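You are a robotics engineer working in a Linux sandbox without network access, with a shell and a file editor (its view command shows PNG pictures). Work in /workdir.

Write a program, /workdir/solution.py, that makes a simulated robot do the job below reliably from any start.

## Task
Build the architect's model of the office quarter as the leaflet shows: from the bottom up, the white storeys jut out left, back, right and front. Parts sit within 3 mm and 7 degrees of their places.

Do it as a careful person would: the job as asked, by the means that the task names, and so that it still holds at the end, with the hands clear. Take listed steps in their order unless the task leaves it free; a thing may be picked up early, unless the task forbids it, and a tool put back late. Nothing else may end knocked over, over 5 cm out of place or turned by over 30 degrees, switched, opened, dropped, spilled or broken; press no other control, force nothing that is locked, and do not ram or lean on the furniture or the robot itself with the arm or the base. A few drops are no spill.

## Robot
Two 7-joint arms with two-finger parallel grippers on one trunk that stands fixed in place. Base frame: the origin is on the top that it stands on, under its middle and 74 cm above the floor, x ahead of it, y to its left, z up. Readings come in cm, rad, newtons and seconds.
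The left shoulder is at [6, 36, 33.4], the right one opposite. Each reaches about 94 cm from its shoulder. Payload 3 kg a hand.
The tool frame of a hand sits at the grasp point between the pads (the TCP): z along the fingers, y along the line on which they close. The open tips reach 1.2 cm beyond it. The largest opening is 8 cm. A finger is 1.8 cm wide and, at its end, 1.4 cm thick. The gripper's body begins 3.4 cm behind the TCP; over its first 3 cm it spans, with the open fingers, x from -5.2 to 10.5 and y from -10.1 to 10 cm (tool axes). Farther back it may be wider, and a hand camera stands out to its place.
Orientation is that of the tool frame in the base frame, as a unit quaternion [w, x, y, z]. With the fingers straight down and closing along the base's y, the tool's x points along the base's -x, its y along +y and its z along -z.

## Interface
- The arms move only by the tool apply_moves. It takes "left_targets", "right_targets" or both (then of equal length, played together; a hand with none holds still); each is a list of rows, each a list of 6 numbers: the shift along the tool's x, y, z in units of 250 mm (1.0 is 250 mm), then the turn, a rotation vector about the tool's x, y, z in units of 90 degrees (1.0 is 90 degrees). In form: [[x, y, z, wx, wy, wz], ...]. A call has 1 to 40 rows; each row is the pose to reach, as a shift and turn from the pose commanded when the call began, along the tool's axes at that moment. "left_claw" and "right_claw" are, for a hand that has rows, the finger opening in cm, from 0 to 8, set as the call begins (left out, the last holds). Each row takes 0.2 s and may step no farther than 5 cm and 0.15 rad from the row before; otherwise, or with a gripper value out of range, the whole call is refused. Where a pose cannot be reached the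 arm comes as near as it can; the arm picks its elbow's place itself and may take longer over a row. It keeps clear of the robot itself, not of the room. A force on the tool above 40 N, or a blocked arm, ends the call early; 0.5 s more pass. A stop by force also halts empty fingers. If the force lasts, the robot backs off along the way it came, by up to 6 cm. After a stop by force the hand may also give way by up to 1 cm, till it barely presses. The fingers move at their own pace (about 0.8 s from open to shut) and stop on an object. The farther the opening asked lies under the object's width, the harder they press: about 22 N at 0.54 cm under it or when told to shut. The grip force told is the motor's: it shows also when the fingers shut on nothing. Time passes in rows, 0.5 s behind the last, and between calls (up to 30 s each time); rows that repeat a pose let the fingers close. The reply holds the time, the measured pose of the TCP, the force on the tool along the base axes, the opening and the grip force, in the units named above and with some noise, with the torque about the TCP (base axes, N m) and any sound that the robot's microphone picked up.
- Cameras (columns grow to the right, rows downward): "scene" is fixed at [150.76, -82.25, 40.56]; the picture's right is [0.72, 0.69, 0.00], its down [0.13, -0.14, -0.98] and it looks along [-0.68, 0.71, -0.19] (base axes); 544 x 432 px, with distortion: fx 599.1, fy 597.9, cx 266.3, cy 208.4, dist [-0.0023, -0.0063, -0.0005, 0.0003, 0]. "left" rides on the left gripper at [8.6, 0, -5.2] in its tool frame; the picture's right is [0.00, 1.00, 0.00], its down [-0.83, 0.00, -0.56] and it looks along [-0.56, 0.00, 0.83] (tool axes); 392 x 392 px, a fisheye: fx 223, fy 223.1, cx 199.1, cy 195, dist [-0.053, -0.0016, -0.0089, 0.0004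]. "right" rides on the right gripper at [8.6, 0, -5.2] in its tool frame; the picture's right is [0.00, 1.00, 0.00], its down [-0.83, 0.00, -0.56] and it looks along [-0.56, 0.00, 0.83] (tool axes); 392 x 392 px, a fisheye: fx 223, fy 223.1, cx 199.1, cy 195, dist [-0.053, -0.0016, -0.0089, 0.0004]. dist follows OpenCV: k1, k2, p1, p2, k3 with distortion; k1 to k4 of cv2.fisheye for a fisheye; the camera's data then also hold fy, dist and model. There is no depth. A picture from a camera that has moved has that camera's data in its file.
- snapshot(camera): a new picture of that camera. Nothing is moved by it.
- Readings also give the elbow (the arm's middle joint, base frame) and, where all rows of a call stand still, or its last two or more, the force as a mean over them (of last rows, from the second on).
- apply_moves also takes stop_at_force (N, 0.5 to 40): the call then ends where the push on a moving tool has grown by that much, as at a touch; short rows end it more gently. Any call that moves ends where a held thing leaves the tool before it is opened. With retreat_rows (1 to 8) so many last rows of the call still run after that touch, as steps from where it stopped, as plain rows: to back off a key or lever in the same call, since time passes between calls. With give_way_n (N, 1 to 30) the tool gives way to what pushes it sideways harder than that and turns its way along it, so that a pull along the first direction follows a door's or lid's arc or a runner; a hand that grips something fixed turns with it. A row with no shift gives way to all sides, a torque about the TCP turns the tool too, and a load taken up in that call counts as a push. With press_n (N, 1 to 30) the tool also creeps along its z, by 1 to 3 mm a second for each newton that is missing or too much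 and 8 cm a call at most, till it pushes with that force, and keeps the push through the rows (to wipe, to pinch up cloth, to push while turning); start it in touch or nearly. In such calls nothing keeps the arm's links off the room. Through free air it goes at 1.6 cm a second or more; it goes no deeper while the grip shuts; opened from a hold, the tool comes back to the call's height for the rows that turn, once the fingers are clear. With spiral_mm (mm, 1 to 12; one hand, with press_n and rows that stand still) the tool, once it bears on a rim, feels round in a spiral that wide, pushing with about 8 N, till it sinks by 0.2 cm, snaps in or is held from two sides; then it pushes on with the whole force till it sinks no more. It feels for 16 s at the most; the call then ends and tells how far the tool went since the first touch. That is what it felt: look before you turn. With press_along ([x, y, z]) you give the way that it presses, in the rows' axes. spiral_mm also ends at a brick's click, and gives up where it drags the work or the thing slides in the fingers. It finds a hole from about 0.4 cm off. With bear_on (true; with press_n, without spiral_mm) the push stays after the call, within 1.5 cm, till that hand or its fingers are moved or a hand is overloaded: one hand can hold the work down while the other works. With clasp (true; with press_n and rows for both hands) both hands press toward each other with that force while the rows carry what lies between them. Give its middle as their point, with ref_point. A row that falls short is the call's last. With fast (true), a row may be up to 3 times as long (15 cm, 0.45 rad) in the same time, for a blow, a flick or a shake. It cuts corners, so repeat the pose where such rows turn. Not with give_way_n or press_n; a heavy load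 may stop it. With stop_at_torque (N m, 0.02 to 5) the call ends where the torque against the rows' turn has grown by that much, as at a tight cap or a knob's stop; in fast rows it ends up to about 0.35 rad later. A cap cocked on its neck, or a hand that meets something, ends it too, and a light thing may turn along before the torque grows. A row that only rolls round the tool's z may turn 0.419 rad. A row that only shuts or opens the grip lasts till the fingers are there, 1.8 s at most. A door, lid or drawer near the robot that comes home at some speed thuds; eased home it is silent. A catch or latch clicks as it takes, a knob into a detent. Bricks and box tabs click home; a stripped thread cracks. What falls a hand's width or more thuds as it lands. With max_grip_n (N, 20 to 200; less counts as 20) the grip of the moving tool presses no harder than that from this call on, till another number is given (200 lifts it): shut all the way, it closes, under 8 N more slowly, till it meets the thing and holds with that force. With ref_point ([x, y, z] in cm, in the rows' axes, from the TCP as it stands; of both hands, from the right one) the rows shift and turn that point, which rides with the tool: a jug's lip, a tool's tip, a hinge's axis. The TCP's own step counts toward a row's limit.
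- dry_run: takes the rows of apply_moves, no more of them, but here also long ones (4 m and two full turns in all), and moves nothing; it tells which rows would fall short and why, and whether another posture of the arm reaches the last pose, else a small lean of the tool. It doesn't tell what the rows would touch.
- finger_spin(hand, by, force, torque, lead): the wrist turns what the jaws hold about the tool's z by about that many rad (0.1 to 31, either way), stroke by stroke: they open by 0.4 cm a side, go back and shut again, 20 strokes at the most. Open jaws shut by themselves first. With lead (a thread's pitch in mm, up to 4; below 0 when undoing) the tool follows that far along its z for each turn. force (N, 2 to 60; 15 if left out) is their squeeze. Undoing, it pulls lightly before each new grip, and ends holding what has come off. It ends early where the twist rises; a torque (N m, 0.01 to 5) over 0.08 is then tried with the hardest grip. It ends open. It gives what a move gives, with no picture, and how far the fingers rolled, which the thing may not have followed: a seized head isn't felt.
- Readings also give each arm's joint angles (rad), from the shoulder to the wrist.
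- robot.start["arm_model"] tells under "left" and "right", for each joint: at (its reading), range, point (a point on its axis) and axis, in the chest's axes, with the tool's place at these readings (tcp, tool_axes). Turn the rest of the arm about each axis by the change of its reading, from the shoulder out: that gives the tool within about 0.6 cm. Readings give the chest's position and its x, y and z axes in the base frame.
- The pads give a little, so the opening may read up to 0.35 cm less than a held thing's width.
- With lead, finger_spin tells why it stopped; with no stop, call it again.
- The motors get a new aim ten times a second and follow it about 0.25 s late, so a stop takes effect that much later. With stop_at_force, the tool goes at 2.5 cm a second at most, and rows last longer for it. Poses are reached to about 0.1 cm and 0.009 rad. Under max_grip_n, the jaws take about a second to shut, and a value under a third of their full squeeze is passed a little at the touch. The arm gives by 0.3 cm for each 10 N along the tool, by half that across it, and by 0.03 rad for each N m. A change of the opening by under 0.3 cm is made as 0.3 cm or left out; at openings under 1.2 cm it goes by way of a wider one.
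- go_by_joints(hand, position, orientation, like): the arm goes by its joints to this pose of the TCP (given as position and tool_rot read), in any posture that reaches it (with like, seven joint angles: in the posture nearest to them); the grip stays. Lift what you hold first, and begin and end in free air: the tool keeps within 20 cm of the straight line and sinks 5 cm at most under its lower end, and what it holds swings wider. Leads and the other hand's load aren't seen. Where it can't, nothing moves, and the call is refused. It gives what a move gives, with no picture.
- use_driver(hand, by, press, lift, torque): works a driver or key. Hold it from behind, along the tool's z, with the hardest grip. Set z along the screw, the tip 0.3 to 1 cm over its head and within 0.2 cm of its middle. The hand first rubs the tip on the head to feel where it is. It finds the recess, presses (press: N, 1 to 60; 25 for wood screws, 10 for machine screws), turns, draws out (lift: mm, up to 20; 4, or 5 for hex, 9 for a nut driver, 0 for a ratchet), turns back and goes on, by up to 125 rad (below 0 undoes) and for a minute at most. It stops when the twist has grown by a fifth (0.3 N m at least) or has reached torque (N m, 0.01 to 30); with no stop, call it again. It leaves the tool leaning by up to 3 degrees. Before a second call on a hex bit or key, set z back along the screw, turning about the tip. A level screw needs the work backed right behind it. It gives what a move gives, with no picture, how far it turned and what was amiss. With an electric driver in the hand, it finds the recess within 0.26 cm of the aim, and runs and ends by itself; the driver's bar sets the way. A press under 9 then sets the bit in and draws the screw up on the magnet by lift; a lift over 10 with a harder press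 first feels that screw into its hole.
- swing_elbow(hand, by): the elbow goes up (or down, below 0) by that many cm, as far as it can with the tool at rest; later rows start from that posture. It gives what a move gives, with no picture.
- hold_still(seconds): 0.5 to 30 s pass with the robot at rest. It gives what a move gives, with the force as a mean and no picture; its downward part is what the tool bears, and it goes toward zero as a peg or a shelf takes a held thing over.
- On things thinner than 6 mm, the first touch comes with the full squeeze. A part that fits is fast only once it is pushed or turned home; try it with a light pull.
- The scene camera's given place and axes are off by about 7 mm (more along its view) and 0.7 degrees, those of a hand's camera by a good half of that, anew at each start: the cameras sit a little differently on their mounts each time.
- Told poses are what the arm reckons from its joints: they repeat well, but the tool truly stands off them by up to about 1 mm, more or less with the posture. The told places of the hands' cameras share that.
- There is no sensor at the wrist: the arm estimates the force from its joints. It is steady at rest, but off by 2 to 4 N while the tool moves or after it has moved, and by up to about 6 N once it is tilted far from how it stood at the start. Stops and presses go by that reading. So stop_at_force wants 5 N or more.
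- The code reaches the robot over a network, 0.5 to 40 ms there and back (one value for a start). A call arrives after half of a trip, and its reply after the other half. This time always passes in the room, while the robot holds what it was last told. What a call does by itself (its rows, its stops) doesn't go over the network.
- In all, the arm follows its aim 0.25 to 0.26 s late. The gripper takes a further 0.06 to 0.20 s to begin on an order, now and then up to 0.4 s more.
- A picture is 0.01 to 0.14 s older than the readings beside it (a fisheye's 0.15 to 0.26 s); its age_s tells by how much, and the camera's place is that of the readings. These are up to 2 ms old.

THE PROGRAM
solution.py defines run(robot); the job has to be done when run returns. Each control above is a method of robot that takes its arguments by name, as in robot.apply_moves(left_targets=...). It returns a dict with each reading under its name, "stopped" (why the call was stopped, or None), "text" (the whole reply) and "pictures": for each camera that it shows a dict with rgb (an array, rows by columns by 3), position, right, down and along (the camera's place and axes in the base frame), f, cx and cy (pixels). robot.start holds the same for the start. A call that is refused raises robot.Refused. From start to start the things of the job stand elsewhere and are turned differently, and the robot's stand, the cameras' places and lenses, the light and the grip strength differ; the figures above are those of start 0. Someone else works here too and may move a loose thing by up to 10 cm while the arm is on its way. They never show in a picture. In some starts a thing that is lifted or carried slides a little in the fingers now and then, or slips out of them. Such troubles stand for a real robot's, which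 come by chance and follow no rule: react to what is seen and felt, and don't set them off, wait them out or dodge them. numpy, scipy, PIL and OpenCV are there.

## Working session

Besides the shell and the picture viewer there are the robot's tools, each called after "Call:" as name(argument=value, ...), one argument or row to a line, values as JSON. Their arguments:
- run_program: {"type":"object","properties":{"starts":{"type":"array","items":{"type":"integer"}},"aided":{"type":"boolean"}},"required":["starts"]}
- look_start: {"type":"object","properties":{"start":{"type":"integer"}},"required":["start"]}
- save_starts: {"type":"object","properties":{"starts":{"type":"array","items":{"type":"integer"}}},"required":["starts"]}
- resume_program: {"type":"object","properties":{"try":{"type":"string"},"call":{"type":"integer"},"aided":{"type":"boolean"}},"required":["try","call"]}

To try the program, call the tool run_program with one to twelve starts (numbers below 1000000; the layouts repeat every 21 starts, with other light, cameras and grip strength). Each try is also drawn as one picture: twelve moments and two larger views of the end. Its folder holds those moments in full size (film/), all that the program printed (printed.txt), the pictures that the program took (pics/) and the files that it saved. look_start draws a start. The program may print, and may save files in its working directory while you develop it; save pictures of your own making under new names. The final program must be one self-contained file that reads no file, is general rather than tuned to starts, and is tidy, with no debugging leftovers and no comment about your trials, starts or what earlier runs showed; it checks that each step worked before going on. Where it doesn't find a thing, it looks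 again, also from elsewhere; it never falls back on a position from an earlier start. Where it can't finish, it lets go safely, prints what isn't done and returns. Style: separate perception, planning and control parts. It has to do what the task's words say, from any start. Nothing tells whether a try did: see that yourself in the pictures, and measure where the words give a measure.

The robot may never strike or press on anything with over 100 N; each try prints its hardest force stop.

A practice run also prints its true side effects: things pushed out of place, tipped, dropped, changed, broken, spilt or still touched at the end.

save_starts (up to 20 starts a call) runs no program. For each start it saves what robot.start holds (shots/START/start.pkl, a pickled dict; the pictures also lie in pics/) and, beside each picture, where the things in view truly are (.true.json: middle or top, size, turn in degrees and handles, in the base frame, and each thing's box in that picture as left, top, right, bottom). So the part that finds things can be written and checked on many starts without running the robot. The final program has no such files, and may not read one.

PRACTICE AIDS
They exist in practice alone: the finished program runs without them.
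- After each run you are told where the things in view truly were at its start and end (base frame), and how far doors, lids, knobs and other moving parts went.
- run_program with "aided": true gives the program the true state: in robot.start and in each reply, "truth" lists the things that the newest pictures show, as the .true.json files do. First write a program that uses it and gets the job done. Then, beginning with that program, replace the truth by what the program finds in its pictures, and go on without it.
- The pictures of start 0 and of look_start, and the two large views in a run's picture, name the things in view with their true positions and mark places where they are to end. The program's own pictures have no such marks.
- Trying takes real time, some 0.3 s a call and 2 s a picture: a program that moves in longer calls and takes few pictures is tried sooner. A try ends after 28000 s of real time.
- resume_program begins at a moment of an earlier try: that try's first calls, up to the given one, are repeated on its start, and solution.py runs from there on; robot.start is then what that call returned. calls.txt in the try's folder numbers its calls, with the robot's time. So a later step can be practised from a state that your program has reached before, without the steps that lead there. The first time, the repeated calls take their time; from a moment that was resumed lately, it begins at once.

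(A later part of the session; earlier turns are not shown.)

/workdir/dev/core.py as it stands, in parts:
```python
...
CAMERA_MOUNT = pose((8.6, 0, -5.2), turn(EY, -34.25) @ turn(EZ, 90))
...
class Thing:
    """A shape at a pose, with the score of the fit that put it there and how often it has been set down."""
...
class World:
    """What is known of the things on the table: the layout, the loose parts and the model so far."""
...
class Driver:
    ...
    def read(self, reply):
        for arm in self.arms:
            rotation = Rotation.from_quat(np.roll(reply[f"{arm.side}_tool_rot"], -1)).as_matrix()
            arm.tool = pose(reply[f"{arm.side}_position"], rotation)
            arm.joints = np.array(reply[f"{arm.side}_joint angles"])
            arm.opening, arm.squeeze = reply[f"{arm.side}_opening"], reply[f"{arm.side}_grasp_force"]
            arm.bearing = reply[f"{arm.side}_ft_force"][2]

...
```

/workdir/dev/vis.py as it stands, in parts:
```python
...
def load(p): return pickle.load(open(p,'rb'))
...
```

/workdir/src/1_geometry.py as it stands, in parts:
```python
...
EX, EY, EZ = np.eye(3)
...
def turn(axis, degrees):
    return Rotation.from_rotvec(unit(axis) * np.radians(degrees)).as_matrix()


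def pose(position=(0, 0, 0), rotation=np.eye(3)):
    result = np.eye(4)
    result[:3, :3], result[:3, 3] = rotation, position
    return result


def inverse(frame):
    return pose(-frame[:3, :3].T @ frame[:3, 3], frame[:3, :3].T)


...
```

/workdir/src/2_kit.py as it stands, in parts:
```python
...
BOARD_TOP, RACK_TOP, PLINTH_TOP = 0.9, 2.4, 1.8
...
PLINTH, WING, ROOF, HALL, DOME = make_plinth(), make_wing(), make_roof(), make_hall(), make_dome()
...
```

```bash
cd /workdir && sed -n 186,215p src/2_kit.py; sed -n 230,274p src/2_kit.py; sed -n 1,22p src/4_planning.py; sed -n '/^class Grasp/,/^class Planner/p' src/4_planning.py
```

```text
def make_block(name, size, paint, symmetry, stud=STUD, socket=STUD, windows=None, jut=0.0):
    """A block with its socket at the origin; it juts out along x by so much more than the other way.

    Its windows are given as the height that they fill, the number of rows and their paint.
    """
    shape = Shape(name, symmetry)
    half = np.array(size[:2]) / 2
    low, high = (jut / 2 - half[0], -half[1], 0), (jut / 2 + half[0], half[1], size[2])
    shape.add_box(low, high, paint, glazed=windows[0] if windows else 0)
    if windows:
        shape.add_windows((jut / 2, 0, 0), half, *windows, paint)
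    shape.add_socket(np.add(socket, 0.07), paint)
    if stud:
        shape.add_stud((0, 0, size[2]), stud, paint)
    for axis, closing in enumerate(np.eye(3)):
        offsets = [[0] if other in (axis, 2)
                   else [step for step in (0, -1.2, 1.2, -2.4, 2.4) if abs(step) < half[other] - 0.4]
                   for other in range(3)]
        shape.grips += [Grip(shape.solids[0].centre + offset, closing, size[axis],
                             0.4 * np.linalg.norm(offset) + (axis == 2), (0, 0.4, 0.8))
                        for offset in itertools.product(*offsets) if size[axis] < 7]
    return shape


def make_storey():
    return make_block("storey", (7.6, 5, 2.4), "white", 1, windows=(2.4, 2, "glass"), jut=2.6).finish()


def make_wing():
    return make_block("wing floor", (9, 4.4, 2), "orange", 2, LONG_STUD, LONG_STUD, (2, 2, "pane")).finish()


def make_roof():
    shape = make_block("solar roof", (9, 4.4, 1.5), "navy", 2, None, LONG_STUD)
    shape.spot_rows = [(point, normal, paint) for point, normal, paint in shape.spot_rows if normal[2] < 1]
    shape.add_panel((0, 0, 1.5), EX * 4.0, EY * 0.17, "wire", "cell", ends=False)
    shape.add_spots([(1.04 * (cell - 3.5), y, 1.5) for cell in range(8) for y in (-0.9, 0.9)], EZ, "cell")
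    shape.add_spots([(1.04 * line, 0, 1.5) for line in range(-3, 4)], EZ, "wire")
    return shape.finish("navy")


def make_hall():
    shape = Shape("round hall", 0)
    shape.add_round([(2.5, 0), (2.5, 2.2)], "cream")
    shape.add_rim(2.5, 2.2, "cream", "cream")
    shape.add_stud((0, 0, 2.2), 0.75, "cream")
    shape.add_socket(0.82, "cream")
    shape.grips = [Grip((0, 0, 1.1), None, 5.0, 0, (0, 0.4, 0.8))]
    return shape.finish()


def make_dome():
    shape = Shape("dome", 0)
    shape.add_round([(2.5, 0), (2.5, 0.9), (2.45, 1.35), (2.28, 1.85), (1.94, 2.32), (1.44, 2.68), (0.78, 2.92),
                     (0.05, 3.0)], "teal")
    shape.add_socket(0.82, "teal")
    shape.grips = [Grip((0, 0, 0.75), None, 5.0, 0, (0, 0.4, 0.6))]
    return shape.finish()


def make_bridge():
    shape = Shape("footbridge", 2, 0.3)
    shape.add_box((-3.6, -1, 2.0), (3.6, 1, 2.8), "red")
    for side in (-1, 1):
        shape.add_box((side * 2.6 - 0.6, -1, 0.15), (side * 2.6 + 0.6, 1, 2.0), "red")
        shape.solids.append(Solid.box((side * 2.6 - 0.45, -0.85, 0), (side * 2.6 + 0.45, 0.85, 0.15)))
        shape.add_box((-3.6, side * 0.9 - 0.1, 2.8), (3.6, side * 0.9 + 0.1, 3.3), "red")
        shape.grips += [Grip((side * 1.3, 0, 2.5), EY, 2.0, 0.6, (0, 0.4)),
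                        Grip((side * 2.6, 0, 2.3), EY, 2.0, 1.2, (0, 0.4)),
                        Grip((side * 2.6, 0, 1.65), EZ, 3.3, 2.0, (0.2, 0.7)),
                        Grip((side * 0.7, 0, 2.65), EZ, 1.3, 2.0, (0.2, 0.7))]
    shape.grips += [Grip((0, 0, 2.5), EY, 2.0, 0, (0, 0.4)), Grip((0, 0, 2.5), EX, 7.2, 2.0, (0, 0.4, 0.7))]
    return shape.finish()
# ======================================================================================
# Planning
# ======================================================================================

POINTING_DOWN = np.diag([-1.0, 1.0, -1.0])
PAD_MIDDLE = 0.33
STAND_OFF = 7.0
HOVER, HIGH_HOVER, LONGEST_SLIDE = 1.2, 3.5, 2.4
LIFTS = 0.7, 1.5, 3.0
LEAST_GAP, CRUISE_GAP, CRUISE_FLOOR = 0.1, 1.5, 7.5
FREE_AIR, FREE_REACH = 36.0, 52.0
ROW_SHIFT, ROW_TURN = 4.5, 0.135
HANDOVER_COST, BLIND_COST, DETOUR_COST = 6.0, 8.0, 17.0

# The hand behind its fingers, in the tool frame and with a margin: palm, plug box, camera, its stalk and wrist.
HAND_BACK = Body.wrapped([
    Solid([(x * half, y * 10.4, z) for x in (-1, 1) for y in (-1, 1) for half, z in ((2.15, -3.3), (3.3, -10.5))]),
    Solid.box((-5.45, -2.0, -8.3), (-2.0, 2.0, -4.15)),
    Solid.box((6.9, -1.6, -8.5), (10.85, 1.6, -4.6)),
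    Solid.box((2.0, -1.3, -10.3), (8.5, 1.3, -6.3)),
    Solid.box((-4.7, -9.8, -16.3), (4.7, 9.8, -10.5)),
    Solid.box((-5.2, -5.2, -27), (5.2, 5.2, -16.3))], 1.6)
class Grasp:
    """A way to hold a part: the tool's pose in the part's frame, and the width between the pads."""

    def __init__(self, shape, hold, width, cost=0.0, firm=True):
        self.shape, self.hold, self.width, self.cost, self.firm = shape, hold, width, cost, firm
        self.hand = hand_body(round(width, 1))

    @cached_property
    def fits(self):
        """Whether the hand touches the part with its pads only."""
        body, ajar = self.shape.body, hand_body(round(min(8.0, self.width + 0.6), 1))
        return (body.gap(hand_body(round(self.width + 0.2, 1)), self.hold) > 0.02
                and all(body.gap(ajar, backed(self.hold, distance)) > 0.1 for distance in (0.7, 1.5, 3)))

    @cached_property
    def hides_trunk(self):
        """Whether the hand's camera sees a tree so much from above that the crown covers the trunk."""
        return self.shape is TREE and degrees_between(transform(self.hold, CAMERA_MOUNT[:3, 3]) - 0.7 * EZ, EZ) < 30


# An arm at a part that lies at a frame, with the opening for the way there and back.
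Stance = namedtuple("Stance", "cost arm frame grasp opening")
# A part's way from where it is taken to where it is left, which is its seat or a free spot. With a
# handover, the meeting holds the stances of the giver and the taker.
Plan = namedtuple("Plan", "cost thing pick meeting drop seats")
# What a hand holds, with the grasp as it is now and as it was at first.
Load = namedtuple("Load", "thing grasp first_grasp")


class Arm:
    """An arm's kinematics, with its latest readings and what it holds."""

    def __init__(self, side, model, chest):
        self.side, self.camera = side, Camera()
        self.rest, self.limits = np.array(model["at"]), np.array(model["range"])
        self.points, self.axes = transform(chest, model["point"]), np.array(model["axis"]) @ chest[:3, :3].T
        self.rest_tool = chest @ pose(model["tcp"], np.array(model["tool_axes"]).T)
        self.shoulder = self.points[0]
        self.outward = np.sign(self.shoulder[1])
        self.parking = pose(self.shoulder + (44, 11 * self.outward + 3, -3),
                            turn(EZ, -90 * self.outward) @ POINTING_DOWN)
        self.tool = self.commanded = self.rest_tool
        self.joints, self.opening, self.squeeze, self.bearing, self.load = self.rest, 8.0, 0.0, 0.0, None

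    def forward(self, joints):
        """For each row of joint angles the tool's rotation and position, and the joints' points and axes."""
        rotation, shift = np.tile(np.eye(3), (len(joints), 1, 1)), np.zeros((len(joints), 3))
        spins = ((joints - self.rest)[..., None] * self.axes).reshape(-1, 3)
        turns = Rotation.from_rotvec(spins).as_matrix().reshape(-1, 7, 3, 3)
        points, axes = np.zeros((2, len(joints), 7, 3))
        for joint in range(7):
            points[:, joint], axes[:, joint] = rotation @ self.points[joint] + shift, rotation @ self.axes[joint]
            rotation = rotation @ turns[:, joint]
            shift = points[:, joint] - rotation @ self.points[joint]
        return rotation @ self.rest_tool[:3, :3], rotation @ self.rest_tool[:3, 3] + shift, points, axes

    def solve(self, tools, joints, rounds, raising=0.0):
        """Moves rows of joint angles towards tool poses, raising the elbow at a rate; also tells which arrived."""
        for _ in range(rounds):
            rotation, position, points, axes = self.forward(joints)
            error = np.c_[(tools[:, :3, 3] - position) / 40,
                          Rotation.from_matrix(tools[:, :3, :3] @ rotation.transpose(0, 2, 1)).as_rotvec()]
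            size = np.linalg.norm(error, axis=1)
            if size.max() < 0.004:
                break
            jacobian = np.concatenate([np.cross(axes, position[:, None] - points) / 40, axes], 2)
            pull = -raising * joints * (0, 0, 1, 0, 0, 0, 0) * np.clip(10 * size, 0, 1)[:, None]
            wanted = error * np.minimum(1, 0.3 / (size + 1e-9))[:, None] - np.einsum("njk,nj->nk", jacobian, pull)
            square = jacobian.transpose(0, 2, 1) @ jacobian + 0.002 * np.eye(6)
            joints = joints + pull + (jacobian @ np.linalg.solve(square, wanted[..., None]))[..., 0]
        return joints, size < 0.01

    def postures(self, tools):
        """Joint angles for tool poses, with the elbow up; also tells which poses they reach."""
        joints = np.tile([0, 0.45, 0, 1.95, 0, 0.8, 0], (len(tools), 1))
        joints[:, 0] = np.radians(heading(tools[:, :3, 3] - self.shoulder)) * self.axes[0, 2]
        rotation, _, _, axes = self.forward(joints)
        spin = wrapped_degrees(tool_yaw(tools[:, :3, :3]) - tool_yaw(rotation))
        joints[:, 6] = np.radians(spin) * np.sign(axes[:, 6, 2])
        joints, reached = self.solve(tools, joints, 16, 0.15)
        middle = self.limits[6].mean()
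        joints[:, 6] = middle + np.radians(wrapped_degrees(np.degrees(joints[:, 6] - middle)))
        return joints, reached

    def slack(self, joints):
        """The least angle by which the joints stay off their limits and the elbow off its full stretch."""
        return np.minimum(np.minimum(joints - self.limits[:, 0], self.limits[:, 1] - joints).min(1),
                          joints[:, 3] - 0.55)

    def links(self, joints):
        """The middles of balls that make up the elbow and the forearm."""
        _, _, points, axes = self.forward(joints)
        elbow, wrist = points[:, 3], points[:, 5]
        forearm = [elbow + share * (wrist - elbow) - bulge * axes[:, 5] for share, bulge in LINK_BALLS]
        return np.stack(forearm + [points[:, 2]], 1)

    @staticmethod
    def links_clear(links, obstacles):
        return obstacles.distances(links.reshape(-1, 3), LINK_RADIUS).reshape(len(links), -1).min(1) >= LINK_RADIUS

    def strain(self, tools, obstacles):
        """A cost for each tool pose, without end where the arm cannot take it."""
        joints, reached = self.postures(tools)
        slack, links = self.slack(joints), self.links(joints)
        cost = 4 * (1 - slack / 0.7).clip(0) ** 2 + (1 - joints[:, 5] / 0.3).clip(0) + 0.3 * joints[:, 4] ** 2
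        cost += (np.linalg.norm(tools[:, :2, 3] - self.shoulder[:2], axis=1) / 80) ** 2 + 0.03 * joints[:, 6] ** 2
        sides = np.c_[tools[:, 1, :3] @ hand_corners(8.0).T + tools[:, 1, 3:],
                      links[:, :, 1] - LINK_RADIUS * self.outward]
        inside = ((-self.outward * sides).max(1) < CROSS_REACH) & ((self.outward * sides).max(1) < SIDE_REACH)
        return np.where(reached & (slack > 0.15) & inside & self.links_clear(links, obstacles), cost, np.inf)

    def can_follow(self, tools, obstacles):
        """Whether the arm gets through the tool poses from its present posture, no nearer to limits than it is now."""
        joints = [self.joints[None]]
        least = min(0.03, self.slack(joints[0])[0] - 0.02)
        for tool in tools:
            step, reached = self.solve(tool[None], joints[-1], 5)
            if not reached[0] or self.slack(step)[0] < least:
                return False
            joints.append(step)
        gaps = obstacles.distances(self.links(np.vstack(joints)).reshape(-1, 3), LINK_RADIUS).reshape(len(joints), -1)
        return gaps.min() >= gaps[0].min() - 0.5

    @property
    def sag(self):
        """How far the elbow has wandered round from its highest place, as an angle of the upper arm."""
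        return abs(self.joints[2] - self.postures(self.tool[None])[0][0, 2])

    @property
    def is_parked(self):
        return np.linalg.norm(twist_between(self.tool, self.parking) * (1, 1, 1, 10, 10, 10)) < 2

    @property
    def load_frame(self):
        return self.tool @ inverse(self.load.grasp.hold)

    def hold_at(self, frame):
        """Notes that the load is at a frame now."""
        thing, grasp, first_grasp = self.load
        self.load = Load(thing, Grasp(thing.shape, inverse(frame) @ self.tool, grasp.width), first_grasp)
        thing.move_to(frame)

    @property
    def holding(self):
        """The stance in which the arm holds its load now."""
        return Stance(0.0, self, self.load_frame, self.load.grasp, None)

    def moving_body(self, opening=None):
        """The hand with its load, in the tool frame."""
        hand = hand_body(round(self.opening if opening is None else opening, 1))
        if self.load is None:
            return hand
        return Body.joined([hand, self.load.thing.shape.body.placed(inverse(self.load.grasp.hold))])

    def standing_body(self):
        """The hand with its load, and the forearm, where they are now."""
        balls = [Solid.box(link - LINK_RADIUS * 0.8, link + LINK_RADIUS * 0.8)
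                 for link in self.links(self.joints[None])[0]]
        return Body.joined([self.moving_body().placed(self.tool), Body(balls)])


def swing_vectors(rotations):
    """The rotation vectors that lean a tool from straight down to its direction."""
    along = rotations[..., 2]
    return unit(np.cross(-EZ, along)) * np.arccos(np.clip(-along[..., 2:], -1, 1))


def tool_yaw(rotations):
    upright = Rotation.from_rotvec(-swing_vectors(rotations)).as_matrix() @ rotations
    return heading(-upright[..., 0])


def eased(rows):
    """Shares of a way that takes so many rows at full speed, with slower rows at both ends."""
    for count in itertools.count(1):
        steps = np.minimum(0.3 * np.minimum(np.arange(count) + 1, count - np.arange(count)), 1)
        if steps.sum() >= rows:
            return np.cumsum(steps) / steps.sum()


def leg(start, end, long_way=False, stride=ROW_SHIFT):
    """Tool poses from start to end; the tool turns about the vertical the short way round, or the long."""
    swings = swing_vectors(np.array([start[:3, :3], end[:3, :3]]))
    yaw = tool_yaw(start[:3, :3])
    spin = wrapped_degrees(tool_yaw(end[:3, :3]) - yaw)
    spin -= 360 * np.sign(spin) * long_way
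    shift = end[:3, 3] - start[:3, 3]
    rows = max(np.linalg.norm(shift) / stride,
               (np.radians(abs(spin)) + np.linalg.norm(swings[1] - swings[0])) / ROW_TURN)
    return [pose(start[:3, 3] + share * shift,
                 Rotation.from_rotvec(swings[0] + share * (swings[1] - swings[0])).as_matrix()
                 @ turn(EZ, yaw + share * spin) @ POINTING_DOWN) for share in eased(rows) if rows > 0.003]


@lru_cache(maxsize=None)
def grasps(shape):
    result = []
    for grip in shape.grips:
        for closing in [EY] if grip.closing is None else [grip.closing, -grip.closing]:
            for pitch, setback in itertools.product(range(0, 360, 15), grip.setbacks):
                along = turn(closing, pitch) @ (EZ if closing[2] == 0 else EX)
                hold = pose(grip.point - (PAD_MIDDLE + setback) * along,
                            np.c_[np.cross(closing, along), closing, along])
                result.append(Grasp(shape, hold, grip.width, grip.cost + 0.8 * setback, grip.firm))
    return result


def crowding(gap, comfort=0.8):
    return 3 * max(0.0, 1 - gap / comfort) ** 2


def approach(obstacles, tool, width, least=LEAST_GAP):
    """The cost of bringing the hand to a tool pose along its fingers and closing it there, with the best opening."""
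    if obstacles.gap(hand_body(round(width, 1)), tool) < least:
        return np.inf, None
    options = [(np.inf, None)]
    for margin, cost in ((1.8, 0), (1.1, 0.4), (0.6, 1.5)):
        opening = round(min(8.0, width + margin), 1)
        hand = hand_body(opening)
        if cost < min(options)[0] and obstacles.gap(hand, tool) >= least:
            gap = min(obstacles.gap(hand, backed(tool, distance)) for distance in (0.5, 1.5, 3, 5, STAND_OFF))
            if gap >= least:
                options.append((cost + crowding(gap - least + LEAST_GAP), opening))
    return min(options)


@lru_cache(maxsize=None)
def pairings(give, take):
    """Ways for two hands to hold a part at once, as cost, the taker's turn about the part and both openings."""
    options, giving = [], give.hand.placed(give.hold)
    for symmetry in give.shape.symmetries[::3 if give.shape.is_round else 1]:
        hold = symmetry @ take.hold
        if 55 < degrees_between(hold[:3, 2], give.hold[:3, 2]) < 140:
            cost, opening = approach(giving, hold, take.width, 0.35)
            more, release = approach(take.hand.placed(hold), give.hold, give.width, 0.35) if opening else (0, None)
            if release:
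                options.append((cost + more + 0.7 * (1 - hold[:3, 0] @ give.hold[:3, 2]), symmetry, opening, release))
    return sorted(options, key=lambda option: option[0])


def rolled_level(shape, frame):
    """A round part's pose, turned about its own axis so that its y lies level."""
    level = np.cross(EZ, frame[:3, 2])
    if not shape.is_round or np.linalg.norm(level) < 0.02:
        return frame
    return pose(frame[:3, 3], np.c_[np.cross(unit(level), frame[:3, 2]), unit(level), frame[:3, 2]])


class Site:
    """The frames at which a part is taken or may be left, and the arms' stances there.

    The tool leans no more than the steepest angle, keeps the least gap, also when it is raised by each of the
    rises, and should have the focus in sight.
    """

    def __init__(self, shape, frames, obstacles, steepest, costs=0.0, focus=None, least=LEAST_GAP, blind_cost=0.0,
                 rises=(1, 2.5, 4, 6)):
        self.shape, self.frames, self.obstacles, self.steepest, self.costs = shape, frames, obstacles, steepest, costs
        self.focus, self.least, self.blind_cost, self.rises = focus, least, blind_cost, rises
        self.stances, self.approaches, self.variant_costs = {}, {}, {}

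    def lean_costs(self, grasp):
        lean = degrees_between(self.frames[:, :3, :3] @ grasp.hold[:3, 2], -EZ)
        costs = (lean / 30) ** 2 + lean / 40 + self.costs + self.blind_cost * grasp.hides_trunk
        return np.where(lean <= self.steepest, costs, np.inf)

    def open_costs(self, grasp):
        """The lean costs, without end where a corner of the hand would be too near to something."""
        if grasp not in self.variant_costs:
            costs = self.variant_costs[grasp] = self.lean_costs(grasp)
            variants, corners = np.flatnonzero(np.isfinite(costs)), hand_corners(round(min(8.0, grasp.width + 0.6), 1))
            if len(variants):
                points = np.vstack([transform(tool, corners) for tool in self.frames[variants] @ grasp.hold])
                gaps = self.obstacles.distances(points, 0.2).reshape(len(variants), -1).min(1)
                costs[variants[gaps < self.least]] = np.inf
        return self.variant_costs[grasp].copy()

    def approach(self, grasp, variant):
        key = grasp, variant
        if key not in self.approaches:
            tool = self.frames[variant] @ grasp.hold
            cost, opening = approach(self.obstacles, tool, grasp.width, self.least)
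            if opening and any(self.obstacles.gap(grasp.hand, raised(tool, rise)) < self.least for rise in self.rises):
                cost = np.inf
            if cost < np.inf and self.focus is not None:
                for height, blind_cost in ((2.0, 3.0), (0.0, 0.7)):
                    eye = transform(raised(tool, height), CAMERA_MOUNT[:3, 3])
                    cost += blind_cost * any(solid.hides(eye, self.focus[None])[0] for solid in self.obstacles.solids)
            self.approaches[key] = cost, opening
        return self.approaches[key]

    def stance(self, arm, grasp):
        """The arm's cheapest stance with a grasp; its cost is without end if there is none."""
        key = arm, grasp
        if key not in self.stances:
            best, costs = Stance(np.inf, arm, None, grasp, None), self.open_costs(grasp)
            variants = np.flatnonzero(np.isfinite(costs))
            if len(variants):
                tools = self.frames[variants] @ grasp.hold
                strains = arm.strain(np.r_[tools, [backed(tool, STAND_OFF) for tool in tools]], self.obstacles)
                costs[variants] += strains.reshape(2, -1).max(0)
            for variant in np.argsort(costs):
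                if costs[variant] >= best.cost:
                    break
                cost, opening = self.approach(grasp, variant)
                if costs[variant] + cost < best.cost:
                    best = Stance(costs[variant] + cost, arm, self.frames[variant], grasp, opening)
            self.stances[key] = best
        return self.stances[key]


class Way:
    """Finds paths for a moving body among obstacles. One that escapes may begin too near, if it gets no nearer.

    On its way across, the body stays clear even if it hangs lower by the droop.
    """

    def __init__(self, body, obstacles, escapes, droop=0.0):
        self.body, self.obstacles, self.escapes, self.droop = body, obstacles, escapes, droop

    def straight(self, start, end, least, long_way=False):
        """Tool poses that keep the least gap, in shorter rows where it is narrow; else None."""
        tools, narrowest = leg(start, end, long_way), CRUISE_GAP
        widest = self.obstacles.gap(self.body, start) if self.escapes else np.inf
        for tool in tools:
            gap = self.obstacles.gap(self.body, tool)
            if gap < min(least, widest - 0.1):
                return None
            narrowest, widest = min(narrowest, gap), max(widest, gap)
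        return tools if narrowest >= CRUISE_GAP else leg(start, end, long_way, ROW_SHIFT / 3)

    def near(self, start, end, resting):
        """A straight path that comes no closer to things than the body is at a resting pose."""
        return self.straight(start, end, min(self.obstacles.gap(self.body, resting) - 0.15, LEAST_GAP))

    def clear_below(self, tools):
        return not self.droop or all(self.obstacles.gap(self.body, raised(tool, -self.droop)) >= LEAST_GAP
                                     for tool in tools)

    def over(self, start, goal):
        """Paths that go up, across and down, the lowest first."""
        twist, least = twist_between(start, goal), CRUISE_GAP
        nearby = np.linalg.norm(twist[:2]) < 3 and np.linalg.norm(twist[3:]) < 0.2
        if nearby:
            narrowest = min(self.obstacles.gap(self.body, end) for end in (start, goal))
            least = np.clip(0.8 * narrowest, LEAST_GAP, CRUISE_GAP)
        for height in np.arange(min(start[2, 3], goal[2, 3]), 46, 2.5):
            first, last = (raised(end, max(0, height - end[2, 3])) for end in (start, goal))
            for long_way in (False, True):
                lowest = min((self.body.skin @ tool[2, :3]).min() + tool[2, 3]
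                             for tool in [first] + leg(first, last, long_way))
                high_enough = lowest >= CRUISE_FLOOR or (nearby and not long_way)
                across = self.straight(first, last, least, long_way) if high_enough else None
                if across is not None and (nearby or self.clear_below(across)):
                    up, down = self.near(start, first, start), self.near(last, goal, goal)
                    if up is None or down is None:
                        return
                    yield up + across + down


class Planner:
```

```bash
cd /workdir && sed -n '/^class Planner/,/def stances/p' src/4_planning.py; sed -n '/^def hand_body/,/^class Arm/p' src/4_planning.py | head -50
```

```text
class Planner:
    """Chooses grasps, handovers, viewpoints and routes that keep clear of what is known."""

    def __init__(self, world, arms):
        self.world, self.arms = world, arms
        self.failures = []

    def other(self, arm):
        return next(other for other in self.arms if other is not arm)

    def obstacles(self, without=()):
        return Body.joined([TABLE, UNSEEN] + [thing.body for thing in self.world.things if thing not in without])

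    def route(self, arm, goal, opening=None):
        """Tool poses to a goal, or None if there is no way. At either end the hand may first draw back."""
        body, obstacles = arm.moving_body(opening), Body.joined([self.obstacles(), self.other(arm).standing_body()])
        manners = (0, 0, False), (6, 0, False), (0, 6, False), (6, 6, False), (12, 12, False), (0, 0, True)
        for out, back, escapes in manners:
            way = Way(body, obstacles, escapes, LONGEST_SLIDE if arm.load and not escapes else 0.0)
            start, end = backed(arm.tool, out), backed(goal, back)
            leaving, arriving = way.near(arm.tool, start, arm.tool), way.near(end, goal, goal)
            if leaving is not None and arriving is not None:
                for tools in itertools.islice(way.over(start, end), 8):
                    if arm.can_follow(leaving + tools + arriving + [goal], way.obstacles):
                        return leaving + tools + arriving
        return None

    def way_up(self, arm):
        """Tool poses into free air well away from the shoulder, whatever the elbow does on the way; else None."""
        way = Way(arm.moving_body(), Body.joined([self.obstacles(), self.other(arm).standing_body()]), True)
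        outward = (arm.tool[:3, 3] - arm.shoulder) * (1, 1, 0)
        above = raised(arm.tool, max(0, FREE_AIR - arm.tool[2, 3]))
        further = shifted(above, unit(outward) * max(0, FREE_REACH - np.linalg.norm(outward)))
        return next(itertools.chain(way.over(arm.tool, further), [way.near(arm.tool, above, arm.tool)]))

    def viewpoints(self, arms, eye, target, yaw=None):
        """Arms and tool poses that put a camera at the eye and look at the target, the easiest first."""
        obstacles, options = self.obstacles(), []
        uprights = yaws(30, yaw or 0, (yaw or 0) + 359) @ POINTING_DOWN
        rotations = np.array([rotation_onto(upright @ CAMERA_MOUNT[:3, 2], unit(target - eye)) @ upright
                              for upright in uprights])
        tools = np.array([pose(eye - rotation @ CAMERA_MOUNT[:3, 3], rotation) for rotation in rotations])
        leans = degrees_between(rotations[..., 2], -EZ)
        for arm in arms:
            wish = tool_yaw(arm.tool[:3, :3]) if yaw is None else yaw
            costs = arm.strain(tools, obstacles) + np.where(leans < 46, (leans / 40) ** 2, np.inf)
            costs += np.abs(wrapped_degrees(tool_yaw(rotations) - wish)) / (120 if yaw is None else 20)
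            costs += np.linalg.norm(arm.tool[:3, 3] - eye) / 40
            body = arm.moving_body(8.0 if arm.load is None else None)
            options += [(cost, arm, tool) for cost, tool in zip(costs, tools) if cost < np.inf
                        and obstacles.gap(body, tool) >= CRUISE_GAP
                        and transform(tool, body.skin)[:, 2].min() >= CRUISE_FLOOR]
        return [option[1:] for option in sorted(options, key=lambda option: option[0])]

    def note_failure(self, stance):
        self.failures.append((stance.arm, stance.frame @ stance.grasp.hold))

    def doubted(self, stance):
        """The stance, at a higher cost for each time that one at its place has failed, and more so if it was alike."""
        if stance.frame is None:
            return stance
        twists = [(arm, twist_between(tool, stance.frame @ stance.grasp.hold)) for arm, tool in self.failures]
        doubt = sum(2.0 if arm is stance.arm and np.linalg.norm(twist[3:]) < 0.3 else 0.7
                    for arm, twist in twists if np.linalg.norm(twist[:3]) < 1.5)
        return stance._replace(cost=stance.cost + doubt)

    def source(self, thing, ignored=(), least=LEAST_GAP, foreseen=()):
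        frames = rolled_level(thing.shape, thing.frame) @ thing.shape.symmetries
        obstacles = Body.joined([self.obstacles([thing, *ignored]), *foreseen])
        return Site(thing.shape, frames, obstacles, 62, focus=thing.centre + 0.3 * EZ, least=least)

    def seat(self, index, ignored):
        step, aim = STEPS[index], self.world.aim(index)
        return Site(step.shape, aim @ step.shape.symmetries, self.obstacles(ignored), 95,
                    focus=aim[:3, 3] + (step.depth + 0.3) * EZ, blind_cost=BLIND_COST)

    def free_spots(self, thing, shunned, least, holder):
        """A site with the roomiest spots of the board near a part but far from shunned points, and its rests there."""
        shape, board = thing.shape, self.world.board
        spots = transform(board.frame, grid((0, 0, RACK_TOP), BOARD.corners.max(0)[:2] - shape.radius - 2, 1.5))
        others = [solid for solid in self.world.solids(thing) if solid is not board.body.solids[0]]
        room = Body(others).distances(spots, shape.radius + 4) - shape.radius
        costs = 2 * (1 - room / 4) ** 2 + np.linalg.norm(spots - thing.centre, axis=1) / 30 + 50 * (room < 0.3)
        for point in shunned:
            costs += (16 - np.linalg.norm(spots - point, axis=1)).clip(0)
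        costs += sum(1 - large.body.distances(spots, 12) / 12 for large in (self.world.leaflet, self.world.plinth))
        costs += (np.abs(spots[:, 1]) > 45) + (spots[:, 0] < 40)
        if holder:
            costs += (-holder.outward * spots[:, 1] - 16).clip(0)
        rests = [(np.eye(3), 8 * shape.is_peg), (turn(EX, 90), 3), (turn(EX, -90), 3), (turn(EX, 180), 9)]
        frames, frame_costs = [], []
        for _ in range(3):
            spot, cost = spots[costs.argmin()], costs.min()
            costs[np.linalg.norm(spots - spot, axis=1) < 8] = np.inf
            for (rest, rest_cost), yaw in itertools.product(rests[:2] if shape.is_peg else rests, yaws(30)):
                frame = pose(spot - yaw @ rest @ shape.centre, yaw @ rest)
                frame = raised(frame, BOARD_TOP - transform(frame, shape.skin)[:, 2].min())
                if not shape.is_round or shape.is_peg or abs(rest[2, 2]) > 0.5:
                    for symmetry in shape.symmetries[::6 if shape.is_round else 4]:
                        frames.append(frame @ symmetry)
                        frame_costs.append(cost + rest_cost)
        return Site(shape, np.array(frames), self.obstacles([thing]), 62, np.array(frame_costs), least=least)

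    def stances(self, site, budget, target=None, firm=True):
def hand_body(opening):
    return Body.joined([Body.wrapped(finger_solids(opening), 0.5), HAND_BACK])


@lru_cache(maxsize=None)
def hand_corners(opening):
    return np.vstack([solid.corners for solid in finger_solids(opening)[::3] + HAND_BACK.solids])


class Grasp:
    """A way to hold a part: the tool's pose in the part's frame, and the width between the pads."""

    def __init__(self, shape, hold, width, cost=0.0, firm=True):
        self.shape, self.hold, self.width, self.cost, self.firm = shape, hold, width, cost, firm
        self.hand = hand_body(round(width, 1))

    @cached_property
    def fits(self):
        """Whether the hand touches the part with its pads only."""
        body, ajar = self.shape.body, hand_body(round(min(8.0, self.width + 0.6), 1))
        return (body.gap(hand_body(round(self.width + 0.2, 1)), self.hold) > 0.02
                and all(body.gap(ajar, backed(self.hold, distance)) > 0.1 for distance in (0.7, 1.5, 3)))

    @cached_property
    def hides_trunk(self):
        """Whether the hand's camera sees a tree so much from above that the crown covers the trunk."""
        return self.shape is TREE and degrees_between(transform(self.hold, CAMERA_MOUNT[:3, 3]) - 0.7 * EZ, EZ) < 30


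# An arm at a part that lies at a frame, with the opening for the way there and back.
Stance = namedtuple("Stance", "cost arm frame grasp opening")
# A part's way from where it is taken to where it is left, which is its seat or a free spot. With a
# handover, the meeting holds the stances of the giver and the taker.
Plan = namedtuple("Plan", "cost thing pick meeting drop seats")
# What a hand holds, with the grasp as it is now and as it was at first.
Load = namedtuple("Load", "thing grasp first_grasp")


class Arm:
```

```bash
cd /workdir/dev && cat > t_spots.py <<'E'
from post import *
num=lambda f:int(os.path.basename(f).split('_')[0])
for d in sorted(glob.glob('/workdir/runs/02[12]*')):
    if 'slipped' not in open(d+'/printed.txt').read(): continue
    fs=[f for f in sorted(glob.glob(d+'/pics/*.png'),key=num) if num(f)]
    P=[json.load(open(f[:-4]+'.json')) for f in fs]
    hit=[np.array(p['position'])+np.array(p['along'])*(.9-p['position'][2])/p['along'][2] for p in P]
    T=[(pose(p['position'],Rotation.from_matrix(np.c_[p['right'],p['down'],p['along']]).as_matrix())@inverse(CAMERA_MOUNT))[:3,3] for p in P]
    out=[];i=30
    while i<len(P)-3:
        if abs(P[i]['position'][2]-21.9)<.3 and all(np.linalg.norm(hit[i+k]-hit[i])<.6 for k in (1,2)):
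            out.append('%d: from %s to %s'%(num(fs[i]),T[i-1][:2].round(),hit[i][:2].round())); i+=4
        else: i+=1
    print(d[-4:],out[:3],[l.split(':')[0]+('' if 'slipped' in l else '*') for l in open(d+'/printed.txt') if ':' in l])
E
python t_spots.py
cat > scene.py <<'E'
from lr import *
def base_world(upto,plinth=(49,12.8,90)):
    W=World(); W.plinth=Thing(PLINTH,pose((*plinth[:2],BOARD_TOP),turn(EZ,plinth[2])))
    f=pickle.load(open('/workdir/dev/found_009_start0.pkl','rb'))
    return W,f
if __name__=='__main__':
    W,f=base_world(0); print(type(f), f.keys() if isinstance(f,dict) else [type(x) for x in f]); print(str(f)[:900])
E
python scene.py; grep -n "^def make_board" -A22 ../src/2_kit.py; sed -n 172,185p ../src/2_kit.py; grep -n "^class Body" -A62 ../src/1_geometry.py
```

```text
1020 ['116: from [61. 45.] to [56. 40.]', '134: from [72. 40.] to [69. 41.]'] ['lower wing floor', 'lower wing floor']
1026 ['135: from [49. 42.] to [49. 42.]', '254: from [55. 31.] to [57. 30.]', '377: from [56. 38.] to [56. 37.]'] ['solar roof', 'tree 2*', 'tree 4*']
1028 ['435: from [ 65. -22.] to [ 65. -24.]'] ['storey jutting right']
1029 ['152: from [49. 46.] to [43. 29.]', '174: from [56.  6.] to [43. 30.]', '183: from [49. 30.] to [43. 30.]'] ['solar roof', 'Not done*']
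1030 ['156: from [48. 47.] to [48. 48.]', '329: from [63. 10.] to [55. 36.]'] ['solar roof', 'tree 3']
1033 ['231: from [64. 35.] to [54. 25.]', '488: from [64. 37.] to [63. 36.]'] ['round hall', 'tree 4']
1036 ['527: from [ 48. -13.] to [ 48. -13.]'] ['roof garden']
1037 ['123: from [52. 45.] to [51. 48.]', '200: from [60. 43.] to [60. 42.]', '367: from [57. 11.] to [58.  6.]'] ['lower wing floor', 'round hall', 'tree 3*']
<class 'dict'> dict_keys(['board', 'leaflet', 'plinth', 'loose'])
{'board': array([[-0.   , -1.   , -0.002, 53.516],
       [ 1.   , -0.   , -0.001, 12.311],
       [ 0.001, -0.002,  1.   ,  0.018],
       [ 0.   ,  0.   ,  0.   ,  1.   ]]), 'leaflet': array([[-0.08 , -0.868, -0.49 , 33.792],
       [ 0.997, -0.071, -0.038, 20.866],
       [-0.002, -0.492,  0.871,  0.575],
       [ 0.   ,  0.   ,  0.   ,  1.   ]]), 'plinth': array([[ 0.   , -1.   , -0.   , 49.03 ],
       [ 1.   ,  0.   ,  0.001, 12.743],
       [-0.001, -0.   ,  1.   ,  0.886],
       [ 0.   ,  0.   ,  0.   ,  1.   ]]), 'loose': [('wing floor', array([[-0.96 , -0.279, -0.   , 67.214],
       [ 0.279, -0.96 ,  0.   , 45.141],
       [-0.   ,  0.   ,  1.   ,  0.903],
       [ 0.   ,  0.   ,  0.   ,  1.   ]]), np.float64(0.5428428656015822)), ('wing floor', array([[-0.419, -0.908, -0.   , 57.014],
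       [ 0.908, -0.419,  0.   , 47.134],
       [-0.   , -0.   ,  1.   ,  0.904],
       [ 
338:def make_board():
339-    """The board that the kit lies on, with the rack for the pegs. To the hands its holes are one slot."""
340-    shape = Shape("board", 1, 1.2)
341-    shape.add_box((-37, -16, 0), (37, 16, BOARD_TOP), "board")
342-    shape.spacing = 0.6
343-    shape.add_box((-12.5, -13.2, BOARD_TOP), (12.5, -10.8, RACK_TOP), "rack")
344-    for x in 5.5 * np.arange(-2, 3):
345-        shape.add_disc((x, -12, RACK_TOP), 0.3, "hole", "rack")
346-    shape.finish()
347-    shape.solids[1:] = [Solid.box((-12.5, y - 0.4, 0), (12.5, y + 0.4, top)) for y, top in
348-                        [(-12.8, RACK_TOP), (-12, RACK_TOP - TREE_DEPTH), (-11.2, RACK_TOP)]]
349-    return shape
350-
351-
352-def make_leaflet():
353-    """The leaflet on its stand, with its origin in the middle of its lower edge and z up its page."""
354-    shape = Shape("leaflet", 1, 1.2)
355-    shape.add_box((-21, 0, 0), (21, 0.4, 29.7), "paper", spots=False)
356-    shape.spacing = 0.6
357-    shape.add_panel((12.08, 0, 4.45), EX * 4.38, EZ * 3.45, "plan", "paper")
358-    shape.add_disc((14.9, 0, 2.4), 0.95, "teal", "plan", -EY)
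359-    printed = {"paper": [(-10, 7), (2, 6), (6, 4), (18, 5)], "teal": [(14.7, 2.4), (15.1, 2.4), (-2.8, 3)],
360-               "lawn": [(9.2, 2.3), (13.6, 4.6), (15.7, 4.6), (-6.6, 3.6)], "navy": [(14.5, 6.6)],
    def symmetries(self):
        """The turns about its own z that leave the shape as it is."""
        return np.array([pose(rotation=rotation) for rotation in yaws(360 / (self.symmetry or 24))])


STUD_HEIGHT = 0.7
STUD, LONG_STUD = (0.75, 0.75), (2.5, 0.75)
BOARD_TOP, RACK_TOP, PLINTH_TOP = 0.9, 2.4, 1.8
TOWER_SITE, WING_SITE, HALL_SITE, BRIDGE_SITE = (-6.0, 3.5), (6.8, 6.0), (7.8, -5.5), (0.0, -5.0)
TREE_SITES = [(7.0, 0.4), (-10.0, -7.4), (-10.0, -3.4), (-5.8, -7.4)]
PEG_RADIUS, HOLE_RADIUS = 0.27, 0.3
PEG_TIP = [(0.14, 0), (0.23, 0.14), (PEG_RADIUS, 0.35)]
TREE_DEPTH, BRIDGE_DEPTH, SPIRE_DEPTH = 1.1, 1.1, 0.9
LEAFLET_LEAN, LEAFLET_FOOT = turn(EX, -30), 0.68
159:class Body:
160-    """Some solids, with points on their skin."""
161-
162-    def __init__(self, solids, skin=np.zeros((0, 3))):
163-        self.solids, self.skin = solids, skin
164-        self.centres = np.array([solid.centre for solid in solids]).reshape(-1, 3)
165-        self.radii = np.array([solid.radius for solid in solids])
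166-
167-    @classmethod
168-    def wrapped(cls, solids, spacing):
169-        return cls(solids, np.unique(np.vstack([solid.skin(spacing) for solid in solids]).round(2), axis=0))
170-
171-    @classmethod
172-    def joined(cls, bodies):
173-        return cls([solid for body in bodies for solid in body.solids], np.vstack([body.skin for body in bodies]))
174-
175-    def placed(self, frame):
176-        return Body([solid.placed(frame) for solid in self.solids], transform(frame, self.skin))
177-
178-    def distances(self, points, most=2.0):
179-        """Each point's distance from the solids, negative inside of them, up to a most."""
180-        result = np.full(len(points), most)
181-        near = cdist(self.centres, points) < self.radii[:, None] + most
182-        for index in np.flatnonzero(near.any(1)):
183-            result[near[index]] = np.minimum(result[near[index]], self.solids[index].distance(points[near[index]]))
184-        return result
185-
186-    def gap(self, other, frame):
187-        """The distance to another body that stands at a frame."""
188-        return min(self.distances(transform(frame, other.skin)).min(initial=2.0),
189-                   other.distances(transform(inverse(frame), self.skin)).min(initial=2.0))
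190-
191-
192-TABLE = Body([Solid.box((-200, -200, -20), (200, 200, 0))])
193-
194-
```

```bash
cd /workdir; ls; ls src dev; wc -l src/*.py solution.py; cat src/[1-6]_*.py | diff - solution.py && echo same; ls runs 2>/dev/null | tail -30
```

```text
dev
layouts.txt
pics
runs
shots
solution.py
src
start0
dev:
base.py
build.sh
core.py
data.py
debug.py
edit.py
end021.txt
endcheck.py
exp1.py
fake.py
ff.sh
fin.py
found_008_start0.pkl
found_008_start10.pkl
found_008_start15.pkl
found_008_start16.pkl
found_008_start7.pkl
found_008_start8.pkl
found_009_start0.pkl
found_009_start1.pkl
found_009_start10.pkl
lr.py
post.py
scene.py
seats.py
seg.sh
sh.py
solution_v20.py
solution_v22.py
sum.sh
sv.py
t_cal.py
t_drift.py
t_find.py
t_lane.py
t_lay.py
t_lobby.py
t_m.py
t_or.py
t_parts.py
t_pl.py
t_plan.py
t_post.py
t_retry.py
t_roof.py
t_s10.py
t_series.py
t_show.py
t_spots.py
t_state.py
t_survey.py
t_tree.py
t_x.py
touch.py
tower.py
tr.sh
vis.py
why.py

src:
1_geometry.py
2_kit.py
3_perception.py
4_planning.py
5_control.py
6_job.py
   194 src/1_geometry.py
   411 src/2_kit.py
   868 src/3_perception.py
   678 src/4_planning.py
   154 src/5_control.py
   655 src/6_job.py
  2960 solution.py
  5920 total
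same
020_start1008
020_start1009
020_start1010
020_start1011
020_start1012
020_start1013
020_start1014
020_start1015
020_start1016
020_start1017
021_start1018
021_start1019
021_start1020
021_start1021
021_start1022
021_start1023
021_start1024
021_start1025
021_start1026
021_start1027
022_start1028
022_start1029
022_start1030
022_start1031
022_start1032
022_start1033
022_start1034
022_start1035
022_start1036
022_start1037
```

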